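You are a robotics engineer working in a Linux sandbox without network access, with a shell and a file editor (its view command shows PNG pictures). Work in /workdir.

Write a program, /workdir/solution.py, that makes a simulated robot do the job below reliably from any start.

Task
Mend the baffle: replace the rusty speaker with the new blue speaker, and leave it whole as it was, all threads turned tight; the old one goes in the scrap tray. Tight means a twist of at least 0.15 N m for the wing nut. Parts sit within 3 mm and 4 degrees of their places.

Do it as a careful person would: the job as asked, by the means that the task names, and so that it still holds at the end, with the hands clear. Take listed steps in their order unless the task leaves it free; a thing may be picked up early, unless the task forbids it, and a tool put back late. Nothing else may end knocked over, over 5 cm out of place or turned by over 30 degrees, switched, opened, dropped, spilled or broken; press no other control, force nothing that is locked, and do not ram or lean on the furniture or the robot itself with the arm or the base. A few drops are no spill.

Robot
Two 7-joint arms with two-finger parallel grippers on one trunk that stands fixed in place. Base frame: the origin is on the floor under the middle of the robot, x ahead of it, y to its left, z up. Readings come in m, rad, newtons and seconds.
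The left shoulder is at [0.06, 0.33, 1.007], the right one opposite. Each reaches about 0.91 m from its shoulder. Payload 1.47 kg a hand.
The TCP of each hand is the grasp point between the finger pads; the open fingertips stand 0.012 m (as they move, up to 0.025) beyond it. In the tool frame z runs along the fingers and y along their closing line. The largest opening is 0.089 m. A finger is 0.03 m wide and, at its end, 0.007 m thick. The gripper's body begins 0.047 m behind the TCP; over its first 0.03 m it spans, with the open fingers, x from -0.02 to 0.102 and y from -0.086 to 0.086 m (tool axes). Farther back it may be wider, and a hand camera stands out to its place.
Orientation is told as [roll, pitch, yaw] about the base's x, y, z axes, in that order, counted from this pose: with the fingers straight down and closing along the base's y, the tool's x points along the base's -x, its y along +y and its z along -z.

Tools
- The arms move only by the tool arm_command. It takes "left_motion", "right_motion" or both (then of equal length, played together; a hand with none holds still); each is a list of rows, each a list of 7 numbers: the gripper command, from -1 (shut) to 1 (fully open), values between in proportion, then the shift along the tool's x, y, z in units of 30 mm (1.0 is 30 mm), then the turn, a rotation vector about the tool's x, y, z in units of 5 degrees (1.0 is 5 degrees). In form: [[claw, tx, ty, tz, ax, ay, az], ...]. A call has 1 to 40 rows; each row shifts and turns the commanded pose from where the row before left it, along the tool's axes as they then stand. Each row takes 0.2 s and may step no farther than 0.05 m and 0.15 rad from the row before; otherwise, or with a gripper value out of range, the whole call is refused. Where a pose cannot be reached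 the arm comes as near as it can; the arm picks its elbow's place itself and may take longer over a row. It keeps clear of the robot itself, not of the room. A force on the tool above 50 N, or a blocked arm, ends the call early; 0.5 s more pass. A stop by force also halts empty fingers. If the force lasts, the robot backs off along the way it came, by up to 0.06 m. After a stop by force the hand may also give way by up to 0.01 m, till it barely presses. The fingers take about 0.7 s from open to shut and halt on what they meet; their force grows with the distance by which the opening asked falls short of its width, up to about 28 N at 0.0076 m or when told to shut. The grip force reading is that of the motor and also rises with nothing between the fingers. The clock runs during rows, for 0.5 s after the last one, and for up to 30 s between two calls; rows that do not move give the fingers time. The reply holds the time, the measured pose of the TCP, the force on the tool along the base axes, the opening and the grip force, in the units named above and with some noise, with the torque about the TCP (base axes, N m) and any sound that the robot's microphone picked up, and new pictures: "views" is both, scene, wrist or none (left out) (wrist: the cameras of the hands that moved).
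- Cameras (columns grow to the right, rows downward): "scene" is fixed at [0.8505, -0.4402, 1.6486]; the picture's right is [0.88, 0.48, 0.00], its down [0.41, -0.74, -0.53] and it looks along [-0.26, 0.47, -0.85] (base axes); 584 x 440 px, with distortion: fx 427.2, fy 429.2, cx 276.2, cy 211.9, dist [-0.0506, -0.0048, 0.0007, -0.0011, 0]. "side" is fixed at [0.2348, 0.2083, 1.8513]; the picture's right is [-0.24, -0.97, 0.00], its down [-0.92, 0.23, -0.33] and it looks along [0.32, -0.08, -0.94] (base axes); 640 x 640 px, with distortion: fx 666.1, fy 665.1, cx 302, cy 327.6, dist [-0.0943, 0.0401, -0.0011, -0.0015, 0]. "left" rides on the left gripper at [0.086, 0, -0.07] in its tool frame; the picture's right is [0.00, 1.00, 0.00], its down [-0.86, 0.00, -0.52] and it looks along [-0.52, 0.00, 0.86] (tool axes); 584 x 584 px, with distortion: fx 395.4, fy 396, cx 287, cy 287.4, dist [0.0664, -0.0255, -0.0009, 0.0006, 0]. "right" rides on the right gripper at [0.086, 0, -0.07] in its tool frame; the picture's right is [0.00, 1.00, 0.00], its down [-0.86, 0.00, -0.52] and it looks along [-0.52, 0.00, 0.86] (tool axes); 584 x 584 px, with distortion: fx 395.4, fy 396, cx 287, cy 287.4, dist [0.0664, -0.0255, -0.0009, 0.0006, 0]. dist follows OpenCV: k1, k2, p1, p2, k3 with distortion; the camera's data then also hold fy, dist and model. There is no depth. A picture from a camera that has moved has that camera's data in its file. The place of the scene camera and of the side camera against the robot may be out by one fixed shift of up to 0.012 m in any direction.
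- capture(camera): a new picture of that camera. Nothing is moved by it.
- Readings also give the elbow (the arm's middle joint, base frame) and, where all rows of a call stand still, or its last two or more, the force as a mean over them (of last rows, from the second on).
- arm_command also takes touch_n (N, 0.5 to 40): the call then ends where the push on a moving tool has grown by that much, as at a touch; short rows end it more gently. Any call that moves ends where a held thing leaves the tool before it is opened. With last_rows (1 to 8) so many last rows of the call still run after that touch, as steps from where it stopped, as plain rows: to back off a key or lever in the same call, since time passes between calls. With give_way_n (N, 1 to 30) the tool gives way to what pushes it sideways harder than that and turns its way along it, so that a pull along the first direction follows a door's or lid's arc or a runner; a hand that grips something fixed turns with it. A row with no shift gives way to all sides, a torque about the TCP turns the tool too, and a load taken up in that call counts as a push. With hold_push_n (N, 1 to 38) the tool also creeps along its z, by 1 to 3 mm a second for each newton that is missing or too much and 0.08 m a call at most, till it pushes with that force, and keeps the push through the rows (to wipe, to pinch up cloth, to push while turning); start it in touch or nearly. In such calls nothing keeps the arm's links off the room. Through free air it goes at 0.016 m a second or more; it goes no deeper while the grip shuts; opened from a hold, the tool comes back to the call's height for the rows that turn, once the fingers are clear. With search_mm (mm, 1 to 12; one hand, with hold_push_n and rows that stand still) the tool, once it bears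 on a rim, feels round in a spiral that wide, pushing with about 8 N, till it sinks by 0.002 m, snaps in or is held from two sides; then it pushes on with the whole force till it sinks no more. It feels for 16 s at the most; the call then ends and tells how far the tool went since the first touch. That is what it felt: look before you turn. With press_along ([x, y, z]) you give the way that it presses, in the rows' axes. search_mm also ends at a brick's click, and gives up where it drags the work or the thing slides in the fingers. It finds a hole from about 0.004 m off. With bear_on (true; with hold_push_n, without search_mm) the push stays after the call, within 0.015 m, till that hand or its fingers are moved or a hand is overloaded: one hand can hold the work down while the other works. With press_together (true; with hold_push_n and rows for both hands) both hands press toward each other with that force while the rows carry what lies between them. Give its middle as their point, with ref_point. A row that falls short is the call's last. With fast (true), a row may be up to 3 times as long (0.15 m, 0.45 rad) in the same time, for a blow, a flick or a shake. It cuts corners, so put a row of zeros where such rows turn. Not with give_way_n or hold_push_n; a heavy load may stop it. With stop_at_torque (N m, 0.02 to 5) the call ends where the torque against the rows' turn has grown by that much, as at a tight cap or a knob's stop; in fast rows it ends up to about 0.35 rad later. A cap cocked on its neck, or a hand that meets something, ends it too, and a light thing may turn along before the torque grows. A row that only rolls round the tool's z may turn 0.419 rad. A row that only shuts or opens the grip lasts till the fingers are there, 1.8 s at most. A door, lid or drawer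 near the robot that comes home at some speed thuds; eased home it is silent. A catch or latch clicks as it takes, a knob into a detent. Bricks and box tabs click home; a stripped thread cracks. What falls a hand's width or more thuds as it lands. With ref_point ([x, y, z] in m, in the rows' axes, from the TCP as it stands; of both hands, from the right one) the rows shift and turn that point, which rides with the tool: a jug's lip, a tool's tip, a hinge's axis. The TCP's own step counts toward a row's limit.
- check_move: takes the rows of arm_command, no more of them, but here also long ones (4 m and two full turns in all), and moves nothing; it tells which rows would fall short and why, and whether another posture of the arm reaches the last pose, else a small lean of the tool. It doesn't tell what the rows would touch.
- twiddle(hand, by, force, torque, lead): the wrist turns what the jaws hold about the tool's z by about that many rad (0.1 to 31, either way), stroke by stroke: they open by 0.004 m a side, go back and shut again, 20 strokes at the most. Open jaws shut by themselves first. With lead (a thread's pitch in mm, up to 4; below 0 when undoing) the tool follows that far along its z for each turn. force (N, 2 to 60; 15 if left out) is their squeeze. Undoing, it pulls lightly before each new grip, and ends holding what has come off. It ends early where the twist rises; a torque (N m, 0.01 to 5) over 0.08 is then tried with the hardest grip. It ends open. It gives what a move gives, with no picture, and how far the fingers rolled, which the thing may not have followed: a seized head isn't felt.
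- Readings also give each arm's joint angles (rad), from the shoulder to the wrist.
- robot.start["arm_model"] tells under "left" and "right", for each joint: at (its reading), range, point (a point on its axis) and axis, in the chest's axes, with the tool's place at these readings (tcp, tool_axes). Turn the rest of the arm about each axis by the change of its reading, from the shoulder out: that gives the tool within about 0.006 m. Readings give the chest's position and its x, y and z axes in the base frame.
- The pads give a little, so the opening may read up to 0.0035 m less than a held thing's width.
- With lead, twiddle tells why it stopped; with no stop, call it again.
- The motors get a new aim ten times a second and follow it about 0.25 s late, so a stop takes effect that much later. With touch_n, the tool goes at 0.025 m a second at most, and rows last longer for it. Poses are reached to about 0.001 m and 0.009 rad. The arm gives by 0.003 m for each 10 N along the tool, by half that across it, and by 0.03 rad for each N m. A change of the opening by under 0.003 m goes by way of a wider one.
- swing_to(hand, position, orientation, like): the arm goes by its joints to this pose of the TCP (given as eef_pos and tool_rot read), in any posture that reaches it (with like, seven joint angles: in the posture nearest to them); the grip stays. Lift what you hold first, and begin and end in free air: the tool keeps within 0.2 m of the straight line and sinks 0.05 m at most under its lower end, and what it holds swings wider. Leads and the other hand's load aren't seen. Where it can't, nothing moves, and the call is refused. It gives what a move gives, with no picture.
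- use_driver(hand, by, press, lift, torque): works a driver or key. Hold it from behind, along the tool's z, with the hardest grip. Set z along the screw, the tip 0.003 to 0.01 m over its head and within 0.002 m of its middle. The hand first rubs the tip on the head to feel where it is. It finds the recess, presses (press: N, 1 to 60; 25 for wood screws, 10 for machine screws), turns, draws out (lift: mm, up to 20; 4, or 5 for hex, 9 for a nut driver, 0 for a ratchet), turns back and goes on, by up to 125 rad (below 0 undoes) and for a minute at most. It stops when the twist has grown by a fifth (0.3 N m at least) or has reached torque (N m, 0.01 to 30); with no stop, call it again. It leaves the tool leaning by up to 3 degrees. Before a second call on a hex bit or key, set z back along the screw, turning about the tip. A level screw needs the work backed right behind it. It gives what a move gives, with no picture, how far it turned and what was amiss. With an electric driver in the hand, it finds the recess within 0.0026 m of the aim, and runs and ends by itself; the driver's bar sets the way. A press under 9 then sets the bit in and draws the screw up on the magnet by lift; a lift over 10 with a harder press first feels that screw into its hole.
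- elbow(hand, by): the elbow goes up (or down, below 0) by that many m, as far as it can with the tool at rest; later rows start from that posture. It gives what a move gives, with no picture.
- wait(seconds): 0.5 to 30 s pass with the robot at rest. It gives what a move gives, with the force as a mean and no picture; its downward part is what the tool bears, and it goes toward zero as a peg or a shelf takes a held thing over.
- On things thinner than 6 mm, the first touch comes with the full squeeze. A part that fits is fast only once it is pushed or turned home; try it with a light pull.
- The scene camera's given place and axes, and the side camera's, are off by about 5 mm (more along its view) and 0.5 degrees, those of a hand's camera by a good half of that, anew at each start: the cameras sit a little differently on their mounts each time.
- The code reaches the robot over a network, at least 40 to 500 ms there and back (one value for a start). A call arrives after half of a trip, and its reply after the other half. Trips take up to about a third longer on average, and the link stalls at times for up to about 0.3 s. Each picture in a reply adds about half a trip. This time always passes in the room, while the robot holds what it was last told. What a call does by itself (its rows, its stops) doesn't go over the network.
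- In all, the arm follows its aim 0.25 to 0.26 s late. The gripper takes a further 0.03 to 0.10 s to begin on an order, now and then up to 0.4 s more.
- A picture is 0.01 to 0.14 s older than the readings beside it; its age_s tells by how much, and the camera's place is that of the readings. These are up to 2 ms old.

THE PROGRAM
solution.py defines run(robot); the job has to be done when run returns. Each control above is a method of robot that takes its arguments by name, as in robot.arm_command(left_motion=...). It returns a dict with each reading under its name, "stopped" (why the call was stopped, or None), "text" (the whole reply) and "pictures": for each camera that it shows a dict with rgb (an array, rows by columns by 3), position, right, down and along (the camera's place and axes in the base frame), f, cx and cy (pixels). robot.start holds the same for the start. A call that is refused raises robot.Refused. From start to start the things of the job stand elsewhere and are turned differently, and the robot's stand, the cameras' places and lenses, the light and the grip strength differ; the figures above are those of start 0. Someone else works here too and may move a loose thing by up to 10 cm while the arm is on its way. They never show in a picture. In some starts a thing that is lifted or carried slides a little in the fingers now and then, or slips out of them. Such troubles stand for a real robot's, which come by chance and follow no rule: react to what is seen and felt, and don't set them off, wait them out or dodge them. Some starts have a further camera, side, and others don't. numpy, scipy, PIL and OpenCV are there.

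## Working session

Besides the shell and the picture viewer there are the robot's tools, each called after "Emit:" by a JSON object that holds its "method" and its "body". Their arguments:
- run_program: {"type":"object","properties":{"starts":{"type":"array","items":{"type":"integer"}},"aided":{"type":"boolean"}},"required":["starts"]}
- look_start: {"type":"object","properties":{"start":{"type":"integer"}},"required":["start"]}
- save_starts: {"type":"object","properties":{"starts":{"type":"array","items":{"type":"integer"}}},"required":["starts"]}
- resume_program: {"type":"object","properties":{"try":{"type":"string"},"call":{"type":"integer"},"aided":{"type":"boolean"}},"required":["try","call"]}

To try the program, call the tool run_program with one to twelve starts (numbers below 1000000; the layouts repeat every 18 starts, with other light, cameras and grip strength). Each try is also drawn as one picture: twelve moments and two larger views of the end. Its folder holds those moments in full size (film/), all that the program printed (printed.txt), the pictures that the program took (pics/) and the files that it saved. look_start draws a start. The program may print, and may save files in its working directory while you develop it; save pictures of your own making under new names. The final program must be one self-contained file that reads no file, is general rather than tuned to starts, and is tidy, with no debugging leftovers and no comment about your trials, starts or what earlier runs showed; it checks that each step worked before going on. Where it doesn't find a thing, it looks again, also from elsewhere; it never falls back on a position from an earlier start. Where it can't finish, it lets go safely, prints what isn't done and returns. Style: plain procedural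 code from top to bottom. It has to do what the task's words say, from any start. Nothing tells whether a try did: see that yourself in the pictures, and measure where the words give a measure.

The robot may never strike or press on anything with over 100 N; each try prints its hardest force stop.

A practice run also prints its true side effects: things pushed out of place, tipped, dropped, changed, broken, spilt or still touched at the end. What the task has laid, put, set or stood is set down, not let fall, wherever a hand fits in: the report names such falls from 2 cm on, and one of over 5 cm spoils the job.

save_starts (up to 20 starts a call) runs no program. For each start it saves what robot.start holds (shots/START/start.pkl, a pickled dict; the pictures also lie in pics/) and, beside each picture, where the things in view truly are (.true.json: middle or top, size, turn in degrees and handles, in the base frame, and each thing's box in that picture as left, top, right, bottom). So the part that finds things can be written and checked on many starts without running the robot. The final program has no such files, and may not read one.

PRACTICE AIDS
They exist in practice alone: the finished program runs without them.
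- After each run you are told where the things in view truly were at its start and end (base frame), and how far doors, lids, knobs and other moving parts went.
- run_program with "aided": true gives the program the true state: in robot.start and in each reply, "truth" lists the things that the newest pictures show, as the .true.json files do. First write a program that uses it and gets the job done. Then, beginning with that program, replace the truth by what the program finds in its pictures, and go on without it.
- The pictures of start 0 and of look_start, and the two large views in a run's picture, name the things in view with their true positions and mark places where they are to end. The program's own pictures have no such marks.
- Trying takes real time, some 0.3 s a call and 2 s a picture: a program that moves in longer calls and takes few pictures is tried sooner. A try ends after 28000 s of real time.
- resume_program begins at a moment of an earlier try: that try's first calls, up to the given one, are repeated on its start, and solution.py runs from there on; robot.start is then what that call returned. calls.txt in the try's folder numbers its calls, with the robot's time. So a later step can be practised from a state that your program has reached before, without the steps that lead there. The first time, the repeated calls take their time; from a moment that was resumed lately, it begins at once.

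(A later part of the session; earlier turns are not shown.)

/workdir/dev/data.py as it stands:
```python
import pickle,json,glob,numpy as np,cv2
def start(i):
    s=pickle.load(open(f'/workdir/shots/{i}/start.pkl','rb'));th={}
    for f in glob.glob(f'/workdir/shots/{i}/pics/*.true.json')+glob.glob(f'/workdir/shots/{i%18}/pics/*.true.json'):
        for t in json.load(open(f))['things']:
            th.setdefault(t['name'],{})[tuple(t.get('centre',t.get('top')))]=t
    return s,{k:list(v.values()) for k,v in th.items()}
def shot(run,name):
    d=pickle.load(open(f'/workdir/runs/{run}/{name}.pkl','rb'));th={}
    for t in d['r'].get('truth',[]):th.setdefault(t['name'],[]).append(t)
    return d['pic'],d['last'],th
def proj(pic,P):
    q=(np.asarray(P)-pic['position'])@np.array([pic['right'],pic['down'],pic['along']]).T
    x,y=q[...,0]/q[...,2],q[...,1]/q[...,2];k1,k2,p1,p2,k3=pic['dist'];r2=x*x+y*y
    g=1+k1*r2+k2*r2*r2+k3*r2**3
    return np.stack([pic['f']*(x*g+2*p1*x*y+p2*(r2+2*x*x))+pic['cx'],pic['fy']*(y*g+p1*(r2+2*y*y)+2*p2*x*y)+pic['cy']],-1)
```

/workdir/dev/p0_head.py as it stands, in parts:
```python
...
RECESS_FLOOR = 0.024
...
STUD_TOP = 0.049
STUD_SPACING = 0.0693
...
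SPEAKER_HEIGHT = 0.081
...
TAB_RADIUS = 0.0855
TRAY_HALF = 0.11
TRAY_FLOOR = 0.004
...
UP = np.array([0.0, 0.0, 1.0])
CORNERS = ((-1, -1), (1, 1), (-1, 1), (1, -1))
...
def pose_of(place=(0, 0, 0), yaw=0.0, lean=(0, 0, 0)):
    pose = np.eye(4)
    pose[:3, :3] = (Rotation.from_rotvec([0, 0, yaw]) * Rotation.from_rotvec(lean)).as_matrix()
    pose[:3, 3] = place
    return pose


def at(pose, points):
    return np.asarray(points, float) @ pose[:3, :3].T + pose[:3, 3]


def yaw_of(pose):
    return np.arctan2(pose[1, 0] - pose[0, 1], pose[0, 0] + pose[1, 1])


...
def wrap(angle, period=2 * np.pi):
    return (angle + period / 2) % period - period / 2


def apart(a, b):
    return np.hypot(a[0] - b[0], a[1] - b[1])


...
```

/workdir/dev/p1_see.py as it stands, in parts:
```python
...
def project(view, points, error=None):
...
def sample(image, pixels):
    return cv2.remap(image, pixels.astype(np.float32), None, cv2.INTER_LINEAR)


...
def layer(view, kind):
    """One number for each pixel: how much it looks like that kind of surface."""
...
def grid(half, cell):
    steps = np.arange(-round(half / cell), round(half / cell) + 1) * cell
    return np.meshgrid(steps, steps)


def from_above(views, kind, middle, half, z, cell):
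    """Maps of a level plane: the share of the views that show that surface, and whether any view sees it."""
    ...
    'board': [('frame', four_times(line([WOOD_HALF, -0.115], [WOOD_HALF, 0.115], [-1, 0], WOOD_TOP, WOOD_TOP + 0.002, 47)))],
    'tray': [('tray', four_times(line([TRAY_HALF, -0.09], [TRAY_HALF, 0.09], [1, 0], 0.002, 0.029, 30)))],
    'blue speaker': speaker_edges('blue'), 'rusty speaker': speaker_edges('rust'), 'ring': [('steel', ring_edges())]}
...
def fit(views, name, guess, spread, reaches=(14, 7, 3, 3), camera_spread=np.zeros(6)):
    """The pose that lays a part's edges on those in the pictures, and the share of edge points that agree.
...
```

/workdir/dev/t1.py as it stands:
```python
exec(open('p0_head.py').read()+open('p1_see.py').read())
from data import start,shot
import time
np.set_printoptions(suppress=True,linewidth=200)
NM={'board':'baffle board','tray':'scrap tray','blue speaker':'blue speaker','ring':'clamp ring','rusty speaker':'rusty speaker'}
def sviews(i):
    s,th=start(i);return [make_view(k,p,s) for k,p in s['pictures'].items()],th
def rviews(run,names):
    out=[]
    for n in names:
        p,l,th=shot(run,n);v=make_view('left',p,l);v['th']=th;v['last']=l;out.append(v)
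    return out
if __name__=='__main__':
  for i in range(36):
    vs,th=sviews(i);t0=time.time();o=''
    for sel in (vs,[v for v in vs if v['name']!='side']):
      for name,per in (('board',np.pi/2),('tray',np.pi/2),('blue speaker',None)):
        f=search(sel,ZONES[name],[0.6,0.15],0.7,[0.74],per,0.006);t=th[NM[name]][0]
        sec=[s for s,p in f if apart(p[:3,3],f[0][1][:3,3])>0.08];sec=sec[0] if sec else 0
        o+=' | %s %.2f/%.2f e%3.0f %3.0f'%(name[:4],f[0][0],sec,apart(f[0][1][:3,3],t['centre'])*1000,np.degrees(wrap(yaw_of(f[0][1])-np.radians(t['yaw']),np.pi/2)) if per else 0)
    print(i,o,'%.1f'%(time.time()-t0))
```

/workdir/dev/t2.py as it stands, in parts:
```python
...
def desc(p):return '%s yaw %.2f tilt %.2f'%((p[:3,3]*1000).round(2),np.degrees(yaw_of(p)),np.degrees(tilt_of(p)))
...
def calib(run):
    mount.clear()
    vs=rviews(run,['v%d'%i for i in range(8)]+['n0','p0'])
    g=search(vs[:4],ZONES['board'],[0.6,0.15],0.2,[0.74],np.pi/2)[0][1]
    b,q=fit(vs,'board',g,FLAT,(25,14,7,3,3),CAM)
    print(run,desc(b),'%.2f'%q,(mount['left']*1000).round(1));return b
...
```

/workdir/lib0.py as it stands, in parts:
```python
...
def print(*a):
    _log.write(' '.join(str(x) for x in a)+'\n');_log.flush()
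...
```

View /tmp/m1.png

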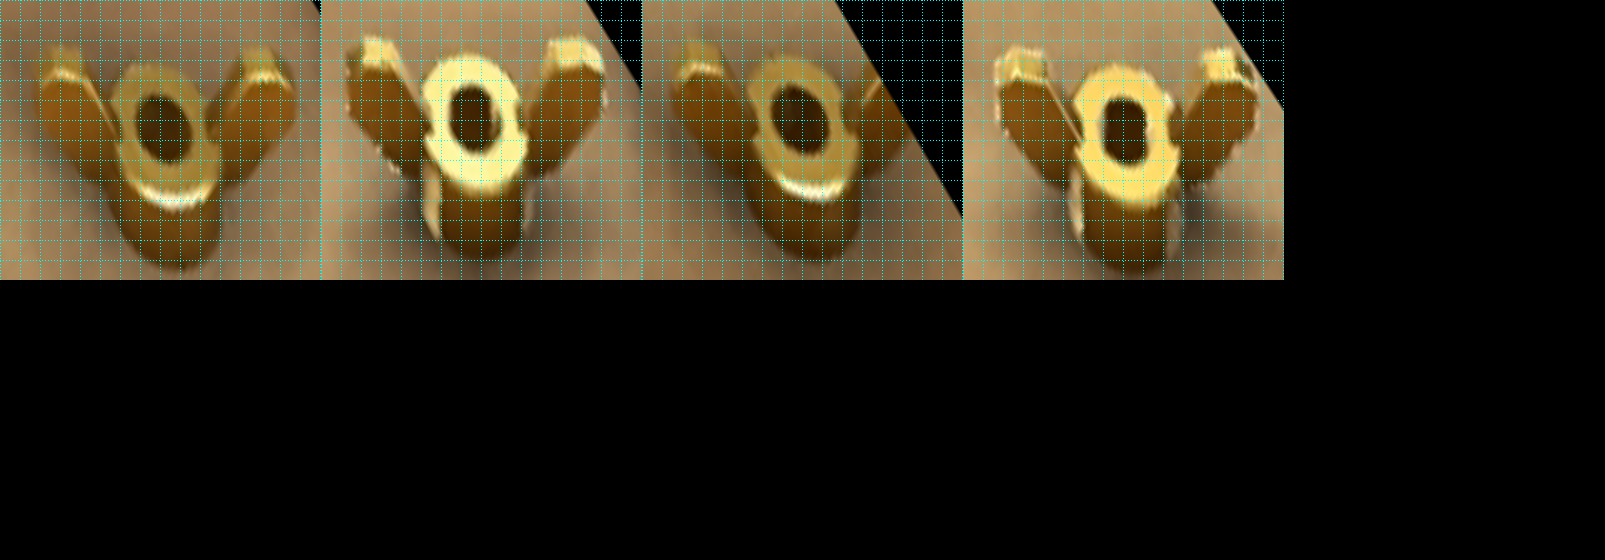

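```bash
cd /workdir/dev && sed -i "s/^TRAY_HALF = 0.11$/TRAY_HALF = 0.1105/" p0_head.py && sed -i "s/\[1, 0\], 0.002, 0.029, 30)/[1, 0], np.nan, 0.029, 30)/" p1_see.py && cat >> p1_see.py <<'EOF'

def label_print(views, speaker):
    """The print on a speaker's label, unrolled about its middle, one column for each degree."""
    radius, angle = np.meshgrid(np.arange(0.004, 0.0195, 0.0005), np.radians(np.arange(360)), indexing='ij')
    points = at(speaker, np.stack([radius * np.cos(angle), radius * np.sin(angle), 0 * angle + SPEAKER_HEIGHT], -1))
    ink = sum(np.log(sample(view['image'][..., 1], project(view, points)) + 5) for view in views)
    ink = cv2.GaussianBlur(ink, (0, 0), 1.5)
    ink -= ink.mean(1, keepdims=True)
    return ink / (np.linalg.norm(ink) + 1e-9)


def label_turn(ink, pattern):
    """How far one label's print is turned against another's, and how well they then agree."""
    match = np.fft.irfft(np.fft.rfft(ink) * np.conj(np.fft.rfft(pattern))).sum(0)
    return wrap(np.radians(match.argmax())), match.max()


# ---------------------------------------------------------------- wing nuts, by their outline

def cylinder(radius, low, high):
    return np.array([[radius * np.cos(a), radius * np.sin(a), z] for a in np.arange(16) * np.pi / 8 for z in (low, high)])


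WING = np.array([[x, y, z] for x, z in ((5, 2.5), (9, 6), (12.8, 10.5), (12.5, 13), (11, 14), (8.5, 14), (4.7, 7.5))
                 for y in (-1.25, 1.25)]) / 1000
NUT_PIECES = [cylinder(0.0059, 0, 0.0065), WING, WING * [-1, 1, 1]]


def brass(view):
    if 'brass' not in view:
        depth = layer(view, 'depth of yellow')
        on_wood = depth[(layer(view, 'wood') > 0) & (depth > 0)]
        level = np.clip(np.median(on_wood), 0.24, 0.48) if on_wood.size > 2000 else 0.36
        view['brass'] = np.clip((depth - level - 0.07) / 0.14, 0, 1).astype(np.float32)
    return view['brass']


def nut_overlap(view, nut, stud_top=None):
    """The share that the outline of a nut at that pose has in common with the brass around it."""
    outlines = [project(view, at(nut, piece)) for piece in NUT_PIECES]
    if stud_top is not None:
        outlines.append(project(view, stud_top + cylinder(0.0023, min(nut[2, 3] + 0.0065 - stud_top[2], 0), 0)))
    middle = at(nut, [0, 0, 0.007])
    half = int(0.02 * view['f'] / max(np.linalg.norm(middle - view['position']), 0.08))
    corner = np.round(project(view, middle)).astype(int) - half
    seen = cv2.getRectSubPix(brass(view), (2 * half + 1, 2 * half + 1), tuple(float(c + half) for c in corner))
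    drawn = np.zeros((4 * len(seen), 4 * len(seen)), np.uint8)
    for k, outline in enumerate(outlines):
        hull = cv2.convexHull(np.round((4 * (outline - corner) + 1.5) * 16).astype(np.int32))
        cv2.fillConvexPoly(drawn, hull, 255 if k < len(NUT_PIECES) else 0, shift=4)
    drawn = cv2.resize(drawn, seen.shape, interpolation=cv2.INTER_AREA) / 255
    both = (drawn * seen).sum()
    return both / (drawn.sum() + seen.sum() - both + 1e-6)


def fit_nut(views, guesses, ways, stud_top=None):
    """Shifts each guess along the given ways, and turns it, till it covers the brass best."""
    def overlap(nut):
        return np.mean([nut_overlap(view, nut, stud_top) for view in views])

    def climb(nut, steps):
        best = overlap(nut)
        for step in steps:
            for _ in range(8):
                trials = [pose_of(sign * step * way) @ nut for way in ways for sign in (-1, 1)]
                trials += [pose_of(nut[:3, 3], sign * step * 100) @ pose_of(-nut[:3, 3]) @ nut for sign in (-1, 1)]
                scores = [overlap(trial) for trial in trials]
                if max(scores) <= best:
                    break
                best, nut = max(scores), trials[np.argmax(scores)]
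        return nut, best

    rough = sorted((climb(guess, (0.003, 0.0015)) for guess in guesses), key=lambda entry: -entry[1])
    return max((climb(nut, (0.0008, 0.0004, 0.0002)) for nut, _ in rough[:3]), key=lambda entry: entry[1])


def brass_spots(view, middle, half, z):
    """Where bits of brass of about a nut's size show on a level plane."""
    brass(view)
    cell = 0.001
    share, seen = from_above([view], 'brass', middle, half, z, cell)
    mask = cv2.morphologyEx((share * seen > 0.5).astype(np.uint8), cv2.MORPH_CLOSE, np.ones((5, 5), np.uint8))
    _, _, boxes, centres = cv2.connectedComponentsWithStats(mask)
    return [np.array([*(centre * cell - half + middle[:2]), z]) for box, centre in zip(boxes[1:], centres[1:])
            if 60 < box[4] < 500 and max(box[2], box[3]) < 45]

EOF
cat > t5.py <<'EOF'
from t2 import *
LEVEL=np.eye(3)[:2]
for run in ('007_start0','007_start9','007_start10'):
    b=calib(run)
    for n in ('n0','n1','n2','n3','p0','p1','p2','p3'):
        v=rviews(run,[n])[0];tcp=np.array(v['last']['left_eef_pos']);t0=time.time()
        t=min(v['th']['wing nut'],key=lambda t:np.linalg.norm(np.array(t['centre'])-tcp))
        if n[0]=='n':
            s=min((at(b,[sx*STUD_SPACING,sy*STUD_SPACING,STUD_TOP]) for sx,sy in CORNERS),key=lambda s:apart(s,tcp))
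            p,q=fit_nut([v],[pose_of(s-UP*0.011,a) for a in np.arange(6)*np.pi/6],[UP],s)
            p2,q2=fit_nut([v],[pose_of(s-UP*0.014,a) for a in np.arange(6)*np.pi/6],LEVEL,s);x=' level %s %.2f'%(((p2[:2,3]-s[:2])*1000).round(1),q2)
        else:
            sp=brass_spots(v,tcp,0.03,0.777);x=str(len(sp))
            p,q=fit_nut([v],[pose_of(s-UP*0.007,a) for s in sp for a in np.arange(6)*np.pi/6],LEVEL)
        print('  ',n,desc(p),'q %.2f'%q,t['centre'],t['yaw'],t['foot_top_z'],x,'%.1fs'%(time.time()-t0))
    for n in ('v1','w0','w2','x1','y4'):
        v=rviews(run,[n])[0];sp=brass_spots(v,b[:3,3],0.2,0.777);o=n
        for s in sp:
            p,q=fit_nut([v],[pose_of(s-UP*0.007,a) for a in np.arange(6)*np.pi/6],LEVEL)
            t=min(v['th']['wing nut'],key=lambda t:apart(t['centre'],s))
            o+=' | e%.1f y%.0f q%.2f'%(apart(p[:3,3],t['centre'])*1000,np.degrees(wrap(yaw_of(p)-np.radians(t['yaw']),np.pi)),q)
        print('  ',o)
    vs=rviews(run,['x0','x1','x2','x3'])
    for v in vs[:2]:
      p,q=fit([v],'rusty speaker',b@pose_of([0,0,RECESS_FLOOR]),FREE*[1,1,1,1,1,0]);pat=label_print([v],p);o=''
      for w in rviews(run,['z0','z1','z2','z3']):
        t=w['th']['blue speaker'][0];p,q=fit([w],'blue speaker',pose_of([*t['centre'][:2],0.74]),FREE*[1,1,1,1,1,0])
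        a,m=label_turn(label_print([w],p),pat);o+=' %.1f(%.2f)'%(np.degrees(wrap(a+yaw_of(p)-np.radians(t['yaw']+90))),m)
      print('label',o)
EOF
python3 t5.py
```

```text
007_start0 [621.28 197.24 740.  ] yaw -12.69 tilt 0.00 0.99 [-1.  -0.6 -2.2 -0.2 -6.2  2.3]
   n0 [568.9  280.07 774.6 ] yaw 78.17 tilt 0.00 q 0.67 [0.569, 0.28, 0.782] -103.0 [0.775, 0.789]  level [-0.2  0. ] 0.67 1.1s
   n1 [704.11 249.62 773.9 ] yaw 74.90 tilt 0.00 q 0.62 [0.704, 0.249, 0.782] -103.0 [0.775, 0.789]  level [ 0.4 -0.4] 0.61 1.2s
   n2 [673.66 114.41 773.9 ] yaw 77.35 tilt 0.00 q 0.59 [0.673, 0.114, 0.782] -103.0 [0.775, 0.789]  level [-0.4 -0.6] 0.57 1.3s
   n3 [538.45 144.85 773.7 ] yaw 83.86 tilt 0.00 q 0.57 [0.538, 0.145, 0.782] -103.0 [0.775, 0.789]  level [-1.  -0.4] 0.57 1.3s
   p0 [598.69 309.02 770.  ] yaw 85.00 tilt 0.00 q 0.85 [0.599, 0.309, 0.777] 84.0 [0.77, 0.784] 1 0.5s
   p1 [689.46 288.08 770.  ] yaw 77.19 tilt 0.00 q 0.87 [0.69, 0.288, 0.777] 77.0 [0.77, 0.784] 1 0.4s
   p2 [642.91  84.61 770.  ] yaw 80.10 tilt 0.00 q 0.84 [0.643, 0.084, 0.777] -100.0 [0.77, 0.784] 1 0.5s
   p3 [552.83 107.07 770.  ] yaw 70.52 tilt 0.00 q 0.86 [0.553, 0.106, 0.777] -109.0 [0.77, 0.784] 1 0.5s
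   v1 | e1.2 y-0 q0.50 | e2.5 y1 q0.54 | e3.9 y-1 q0.36 | e4.1 y-1 q0.46
   w0 | e1.8 y0 q0.51 | e1.2 y1 q0.80 | e1.7 y-2 q0.52 | e0.8 y1 q0.80
   w2 | e98.5 y89 q0.37 | e1.1 y-3 q0.75 | e1.6 y2 q0.70 | e1.0 y1 q0.76 | e0.9 y-0 q0.82
   x1 | e0.3 y1 q0.76 | e0.6 y1 q0.83 | e0.7 y2 q0.79 | e0.7 y-2 q0.74
   y4 | e0.8 y-1 q0.64 | e0.4 y-0 q0.84
label  -0.0(0.98) -0.0(0.98) -0.0(0.98) -1.0(0.98)
label  -0.0(0.97) -0.0(0.97) -0.0(0.97) -0.0(0.97)
007_start9 [625.05 154.35 740.  ] yaw -1.83 tilt 0.00 0.97 [ 4.   1.  -2.6  3.8 -0.7 -2.4]
   n0 [558.   225.83 773.7 ] yaw 87.09 tilt 0.00 q 0.57 [0.558, 0.226, 0.782] -92.0 [0.775, 0.789]  level [-0.4 -0.4] 0.55 1.0s
   n1 [696.53 221.41 774.3 ] yaw 87.87 tilt 0.00 q 0.56 [0.697, 0.222, 0.782] -92.0 [0.775, 0.789]  level [0. 0.] 0.55 1.0s
   n2 [692.11  82.88 773.5 ] yaw 84.48 tilt 0.00 q 0.47 [0.693, 0.083, 0.782] -92.0 [0.775, 0.789]  level [ 0.4 -0.8] 0.45 0.9s
   n3 [553.58  87.3  773.1 ] yaw 88.69 tilt 0.00 q 0.43 [0.554, 0.087, 0.782] -92.0 [0.775, 0.789]  level [-0.2 -0.9] 0.41 1.2s
   p0 [581.87 261.19 770.  ] yaw 88.07 tilt 0.00 q 0.85 [0.583, 0.26, 0.777] 89.0 [0.77, 0.784] 1 0.6s
   p1 [676.39 257.67 770.  ] yaw 85.78 tilt 0.00 q 0.84 [0.677, 0.258, 0.777] -94.0 [0.77, 0.784] 1 0.4s
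   p2 [668.43  47.82 770.  ] yaw 85.94 tilt 0.00 q 0.81 [0.669, 0.048, 0.777] -93.0 [0.77, 0.784] 1 0.4s
   p3 [574.27  51.51 770.  ] yaw 86.77 tilt 0.00 q 0.80 [0.575, 0.052, 0.777] -93.0 [0.77, 0.784] 1 0.4s
   v1
   w0 | e2.0 y-0 q0.45 | e0.9 y1 q0.66 | e3.7 y-5 q0.36 | e1.3 y-1 q0.78
   w2 | e1.2 y-1 q0.70 | e0.8 y-1 q0.65 | e0.9 y-0 q0.76 | e0.8 y0 q0.79
   x1 | e1.3 y1 q0.74 | e0.8 y1 q0.77 | e1.1 y4 q0.68 | e1.5 y-3 q0.62
   y4 | e1.4 y1 q0.71 | e0.8 y1 q0.49 | e85.5 y22 q0.13 | e3.1 y-4 q0.57 | e1.0 y-1 q0.76
label  0.0(0.99) 0.0(0.98) 0.0(0.98) 0.0(0.98)
label  0.0(0.98) 0.0(0.98) 0.0(0.98) 0.0(0.98)
007_start10 [512.31 144.41 740.  ] yaw -6.33 tilt 0.00 0.98 [ 0.1 -4.5  4.4  4.2  6.3 -2. ]
   n0 [451.07 220.92 774.4 ] yaw 84.48 tilt 0.00 q 0.66 [0.451, 0.22, 0.782] -96.0 [0.775, 0.789]  level [ 0. -0.] 0.65 1.2s
   n1 [588.83 205.65 775.  ] yaw 83.33 tilt 0.00 q 0.61 [0.589, 0.205, 0.782] -96.0 [0.775, 0.789]  level [0.  0.6] 0.62 1.0s
   n2 [573.55  67.89 774.6 ] yaw 82.55 tilt 0.00 q 0.51 [0.574, 0.067, 0.782] -96.0 [0.775, 0.789]  level [ 0.4 -0.2] 0.51 1.1s
   n3 [435.79  83.17 773.7 ] yaw 81.57 tilt 0.00 q 0.53 [0.436, 0.082, 0.782] -96.0 [0.775, 0.789]  level [ 0.2 -0.6] 0.52 1.2s
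   p0 [476.93 253.97 770.  ] yaw 84.80 tilt 0.00 q 0.90 [0.477, 0.254, 0.777] 85.0 [0.77, 0.784] 1 0.4s
   p1 [570.01 242.18 770.  ] yaw 80.42 tilt 0.00 q 0.89 [0.57, 0.242, 0.777] 80.0 [0.77, 0.784] 1 0.5s
   p2 [550.73  36.73 770.  ] yaw 85.62 tilt 0.00 q 0.84 [0.551, 0.036, 0.777] -94.0 [0.77, 0.784] 1 0.4s
   p3 [455.36  45.48 770.  ] yaw 81.41 tilt 0.00 q 0.83 [0.456, 0.045, 0.777] -99.0 [0.77, 0.784] 1 0.4s
   v1 | e1.3 y-2 q0.42 | e3.2 y1 q0.46
   w0 | e1.5 y-2 q0.65 | e0.9 y1 q0.81 | e0.7 y-5 q0.54 | e0.6 y-1 q0.81
   w2 | e1.2 y-0 q0.76 | e1.2 y1 q0.72 | e0.6 y0 q0.82 | e0.5 y0 q0.82
   x1 | e0.8 y-0 q0.78 | e1.4 y1 q0.82 | e0.9 y1 q0.78 | e0.7 y-2 q0.74
   y4 | e1.0 y-0 q0.78 | e1.4 y1 q0.66 | e1.3 y-2 q0.67 | e0.4 y-2 q0.84
label  0.0(0.98) 0.0(0.98) 0.0(0.98) 0.0(0.98)
label  0.0(0.99) 0.0(0.98) 0.0(0.98) 0.0(0.98)
```

```bash
cd /workdir/dev && grep -h "^ik\|^swing" ../runs/00[4-7]*/log.txt | cut -c1-200 | head -20; grep -h " j " ../runs/004_start15/log.txt | cut -c1-250 | head -8; grep -h "search\|since the first touch" ../runs/006*/log.txt | cut -c1-420 | head -8; grep -h "torque against" ../runs/006*/log.txt | cut -c1-420 | head -3; which pyflakes; python3 -m pyflakes --version; df -h /workdir | tail -1; cat ../runs/007_start9/pics/005_left.json | head -30
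```

```text
ik [ 0.1   0.21  0.    1.98 -0.    0.95 -1.7 ] 2.4597603932445163e-06
swing t 2.0 p [0.5688, 0.2798, 0.8996] e [-0.2 -0.2 -0.4] er [0.    0.    0.002] F [0.9, -0.9, -0.9] T [0.02, -0.04, -0.01] op 0.0888 gf 0.1 j [ 0.09  0.21  0.    1.99 -0.    0.95 -1.7 ] | []
ik [ 0.35  0.27  0.    1.89 -0.    0.98 -1.08] 8.536793544796852e-07
swing t 2.8 p [0.5612, 0.1491, 0.8995] e [ 0.2  0.1 -0.5] er [-0.002 -0.     0.004] F [-0.1, 0.5, 0.2] T [0.0, -0.01, 0.0] op 0.089 gf 0.0 j [ 0.39  0.27 -0.05  1.89  0.02  0.97 -1.09] | []
ik [ 0.21  0.2   0.    1.99  0.    0.95 -1.4 ] 3.088496007236987e-06
swing t 2.3 p [0.5585, 0.2257, 0.8995] e [ 0.5 -0.3 -0.5] er [0.004 0.003 0.   ] F [-1.0, -0.3, 0.1] T [0.02, -0.03, 0.0] op 0.089 gf 0.0 j [ 0.22  0.2  -0.01  1.99  0.    0.95 -1.4 ] | []
ik [ 0.1   0.21  0.    1.98 -0.    0.95 -1.7 ] 2.4597603932445163e-06
swing t2 p 569.5 280.1 899.7 yaw 1.34 F 1.1 -0.8 -0.7 T 0.01 -0.01 -0.01 op 88.8 gf 0
ik [ 0.1   0.25  0.    1.92  0.    0.97 -1.38] 8.148851216909045e-07
swing t6 p 582.7 277.1 899.6 yaw 1.66 F 0.6 0.1 0.1 T -0.01 -0.02 -0.03 op 89.0 gf 0
ik [ 0.35  0.27  0.    1.89 -0.    0.98 -1.08] 8.536793544796852e-07
swing t3 p 561.5 149.3 900.1 yaw 1.71 F 0.0 0.6 0.3 T -0.01 0.00 0.00 op 89.0 gf 0
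ik [ 0.21  0.2   0.    1.99  0.    0.95 -1.4 ] 3.088496007236987e-06
swing t2 p 558.4 225.7 899.6 yaw 1.54 F -1.0 0.0 -0.1 T 0.00 -0.04 0.00 op 89.0 gf 0
ik [ 0.09 -0.47  0.    2.25 -0.    1.36  0.09] 6.554194493800737e-08
swing t4 p 399.5 -300.1 1049.7 yaw -3.14 F -0.3 0.9 0.3 T 0.02 0.00 0.02 op 88.9 gf 0
ik [ 0.23  0.36  0.    1.54 -0.    1.24 -2.3 ] 5.429029668513524e-06
swing t6 p 621.4 196.2 979.9 yaw 0.61 F 0.2 -0.4 0.3 T -0.01 0.03 -0.01 op 88.8 gf 0
ik [ 0.09 -0.47  0.    2.25  0.    1.36  0.09] 6.553097602286401e-08
swing t4 p 399.8 -300.3 1049.8 yaw 3.14 F 0.1 -0.2 0.8 T 0.02 -0.04 0.04 op 88.9 gf 0
search t87 p 582.5 277.3 806.2 yaw 1.66 F 0.0 -0.5 1.8 T 0.02 -0.04 0.00 op 11.2 gf 28 the left tool went since the first touch: [-0.0026, -0.0005, -0.0092] stopped in row 3 (left hand): it sank and bears again, or is held from two sides; the commanded pose is now the measured one
search t88 p 559.3 149.0 814.8 yaw 1.71 F 0.3 -0.6 -0.1 T -0.02 -0.02 -0.04 op 2.5 gf 24 the left tool went since the first touch: [-0.0014, 0.0001, -0.0001] stopped in row 3 (left hand): it sank and bears again, or is held from two sides; the commanded pose is now the measured one
/dev/vda        252G  2.3G   79G   3% /
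{"position": [0.526, 0.0938, 1.0301], "right": [-0.515, 0.8572, -0.0007], "down": [0.7343, 0.4416, 0.5155], "along": [0.4422, 0.2649, -0.8569], "f": 395.4, "cx": 287.0, "cy": 287.4, "fy": 396.0, "dist": [0.0664, -0.0255, -0.0009, 0.0006, 0], "model": "radial", "age_s": 0.045}grep: ../runs/004_start15/log.txt: No such file or directory
which: no pyflakes in (/usr/local/sbin:/usr/local/bin:/usr/sbin:/usr/bin:/sbin:/bin)
python3.13: No module named pyflakes
```

```bash
cd /workdir/dev && cat > t6.py <<'EOF'
from t1 import *
ims=[]
for i in range(18):
    a,th=sviews(i);b,_=sviews(i+18)
    mid=np.array([0.65,0.4]);half=0.5;cell=0.004
    m=np.max([np.prod(from_above([v],'mat',mid,half,0.74,cell),0) for v in a+b],0)
    m=cv2.morphologyEx((m>0.5).astype(np.uint8),cv2.MORPH_CLOSE,np.ones((3,3),np.uint8))
    bl=np.array(th['blue speaker'][0]['centre'][:2]);cv2.circle(m,tuple(int(c) for c in (bl-mid+half)/cell),int(0.083/cell),0,-1)
    d=cv2.distanceTransform(m,cv2.DIST_L2,5)*cell
    x,y=grid(half,cell);ok=np.hypot(x+mid[0]-0.0855-0.06,y+mid[1]-0.33)<0.69
    k=np.unravel_index((d*ok).argmax(),d.shape);print(i,'%.3f'%d[k],(x[k]+mid[0]).round(2),(y[k]+mid[1]).round(2),bl)
    im=np.dstack([m*120,m*120+ok*60,m*120]).astype(np.uint8);cv2.circle(im,(int(k[1]),int(k[0])),int(0.109/cell),(0,0,255),1);ims.append(im)
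cv2.imwrite('/tmp/m1.png',np.vstack([np.hstack(ims[k:k+6]) for k in (0,6,12)]))
EOF
python3 t6.py
```

```text
0 0.106 0.82 0.46 [0.645 0.507]
1 0.140 0.82 0.46 [0.637 0.339]
2 0.092 0.53 0.42 [0.662 0.525]
3 0.105 0.64 0.62 [0.756 0.475]
4 0.105 0.8 0.54 [0.679 0.391]
5 0.177 0.83 0.39 [0.563 0.366]
6 0.109 0.83 0.33 [0.704 0.474]
7 0.126 0.82 0.48 [0.617 0.512]
8 0.110 0.81 0.47 [0.676 0.601]
9 0.120 0.55 0.56 [0.701 0.422]
10 0.136 0.75 0.58 [0.554 0.472]
11 0.166 0.82 0.47 [0.61  0.331]
12 0.112 0.55 0.49 [0.69  0.359]
13 0.140 0.63 0.57 [0.498 0.387]
14 0.164 0.8 0.54 [0.563 0.518]
15 0.108 0.64 -0.1 [0.761 0.414]
16 0.132 0.83 0.39 [0.623 0.446]
17 0.100 0.59 0.52 [0.704 0.372]
```

View /tmp/m1.png

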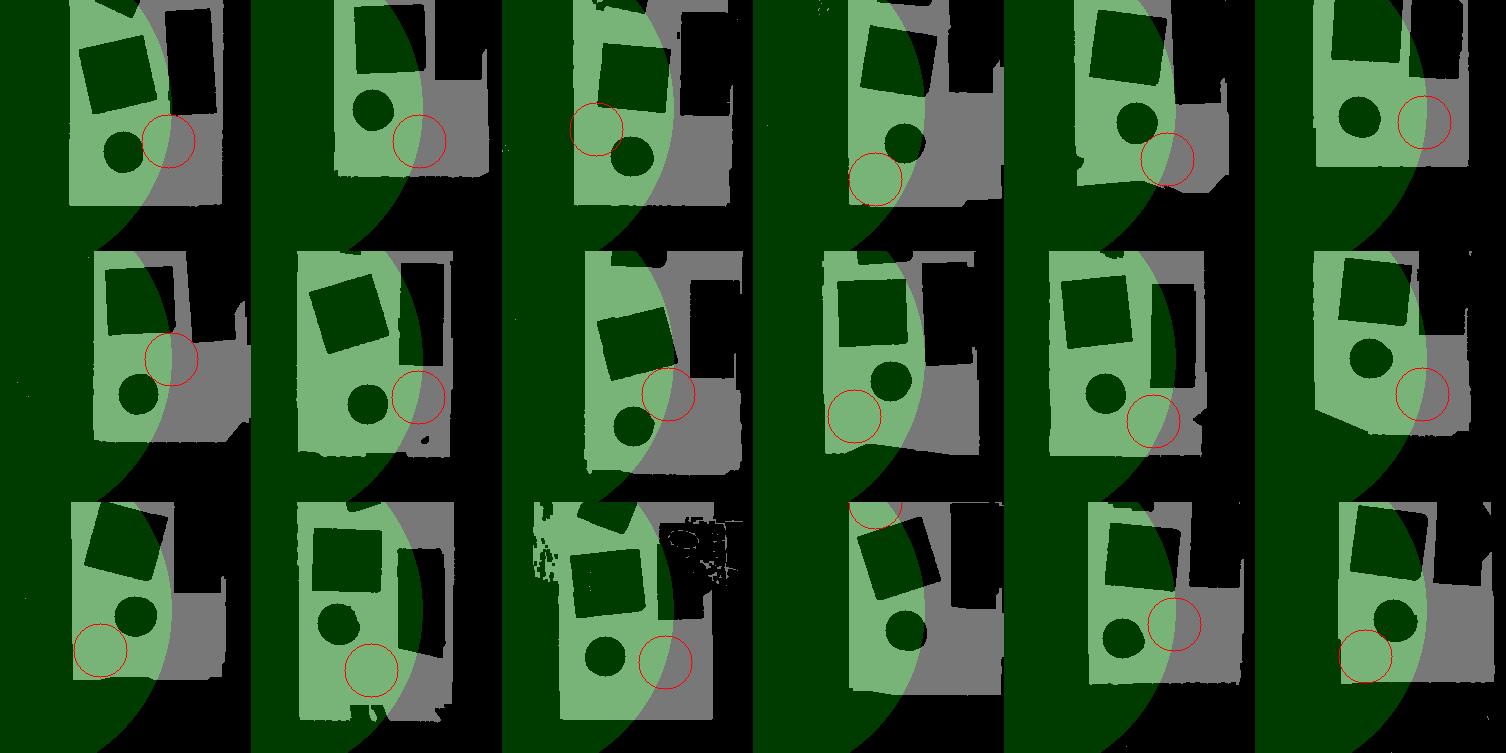

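```bash
cd /workdir; ls; ls dev runs; cat dev/p0_head.py
```

```text
body.py
dev
lib0.py
mont.py
pics
runs
shots
solution.py
start0
summ.py
dev:
cal.py
col.py
data.py
nz.py
p0_head.py
p1_see.py
rect.py
see.py
t1.py
t2.py
t3.py
t4.py
t5.py
t6.py

runs:
002_start0
003_start0
004_start0
004_start1
004_start15
004_start3
004_start6
005_start0
005_start4
005_start9
006_start0
006_start2
006_start4
006_start9
007_start0
007_start10
007_start14
007_start9
"""Mend the baffle: swap the rusty speaker for the blue one and clamp it down again.

A pose is a 4 x 4 matrix in the base frame. A part's origin is the middle of its underside.
"""
import cv2
import numpy as np
from scipy.spatial.transform import Rotation

# Heights over the underside of the board, and sizes of the parts (m).
RECESS_FLOOR = 0.024
WOOD_TOP = 0.030
RING_SEAT = 0.032
NUT_SEAT = 0.035
STUD_TOP = 0.049
STUD_SPACING = 0.0693
WOOD_HALF = 0.1246
SPEAKER_RADIUS = 0.0825
SPEAKER_HEIGHT = 0.081
LABEL_RADIUS = 0.0221
RING_INNER, RING_OUTER, RING_THICK = 0.073, 0.0868, 0.003
TAB_RADIUS = 0.0855
TRAY_HALF = 0.1105
TRAY_FLOOR = 0.004
PITCH = 0.0008

UP = np.array([0.0, 0.0, 1.0])
CORNERS = ((-1, -1), (1, 1), (-1, 1), (1, -1))

world = {'table': 0.74}
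mount = {}


class Trouble(Exception):
    """A step that cannot be finished."""


# ---------------------------------------------------------------- geometry

def pose_of(place=(0, 0, 0), yaw=0.0, lean=(0, 0, 0)):
    pose = np.eye(4)
    pose[:3, :3] = (Rotation.from_rotvec([0, 0, yaw]) * Rotation.from_rotvec(lean)).as_matrix()
    pose[:3, 3] = place
    return pose


def at(pose, points):
    return np.asarray(points, float) @ pose[:3, :3].T + pose[:3, 3]


def yaw_of(pose):
    return np.arctan2(pose[1, 0] - pose[0, 1], pose[0, 0] + pose[1, 1])


def tilt_of(pose):
    return np.arccos(np.clip(pose[2, 2], -1, 1))


def wrap(angle, period=2 * np.pi):
    return (angle + period / 2) % period - period / 2


def apart(a, b):
    return np.hypot(a[0] - b[0], a[1] - b[1])


def raised(pose, by):
    return pose_of(UP * by) @ pose


def nudged(pose, step):
    return pose @ pose_of(step[:3], lean=step[3:6])
```

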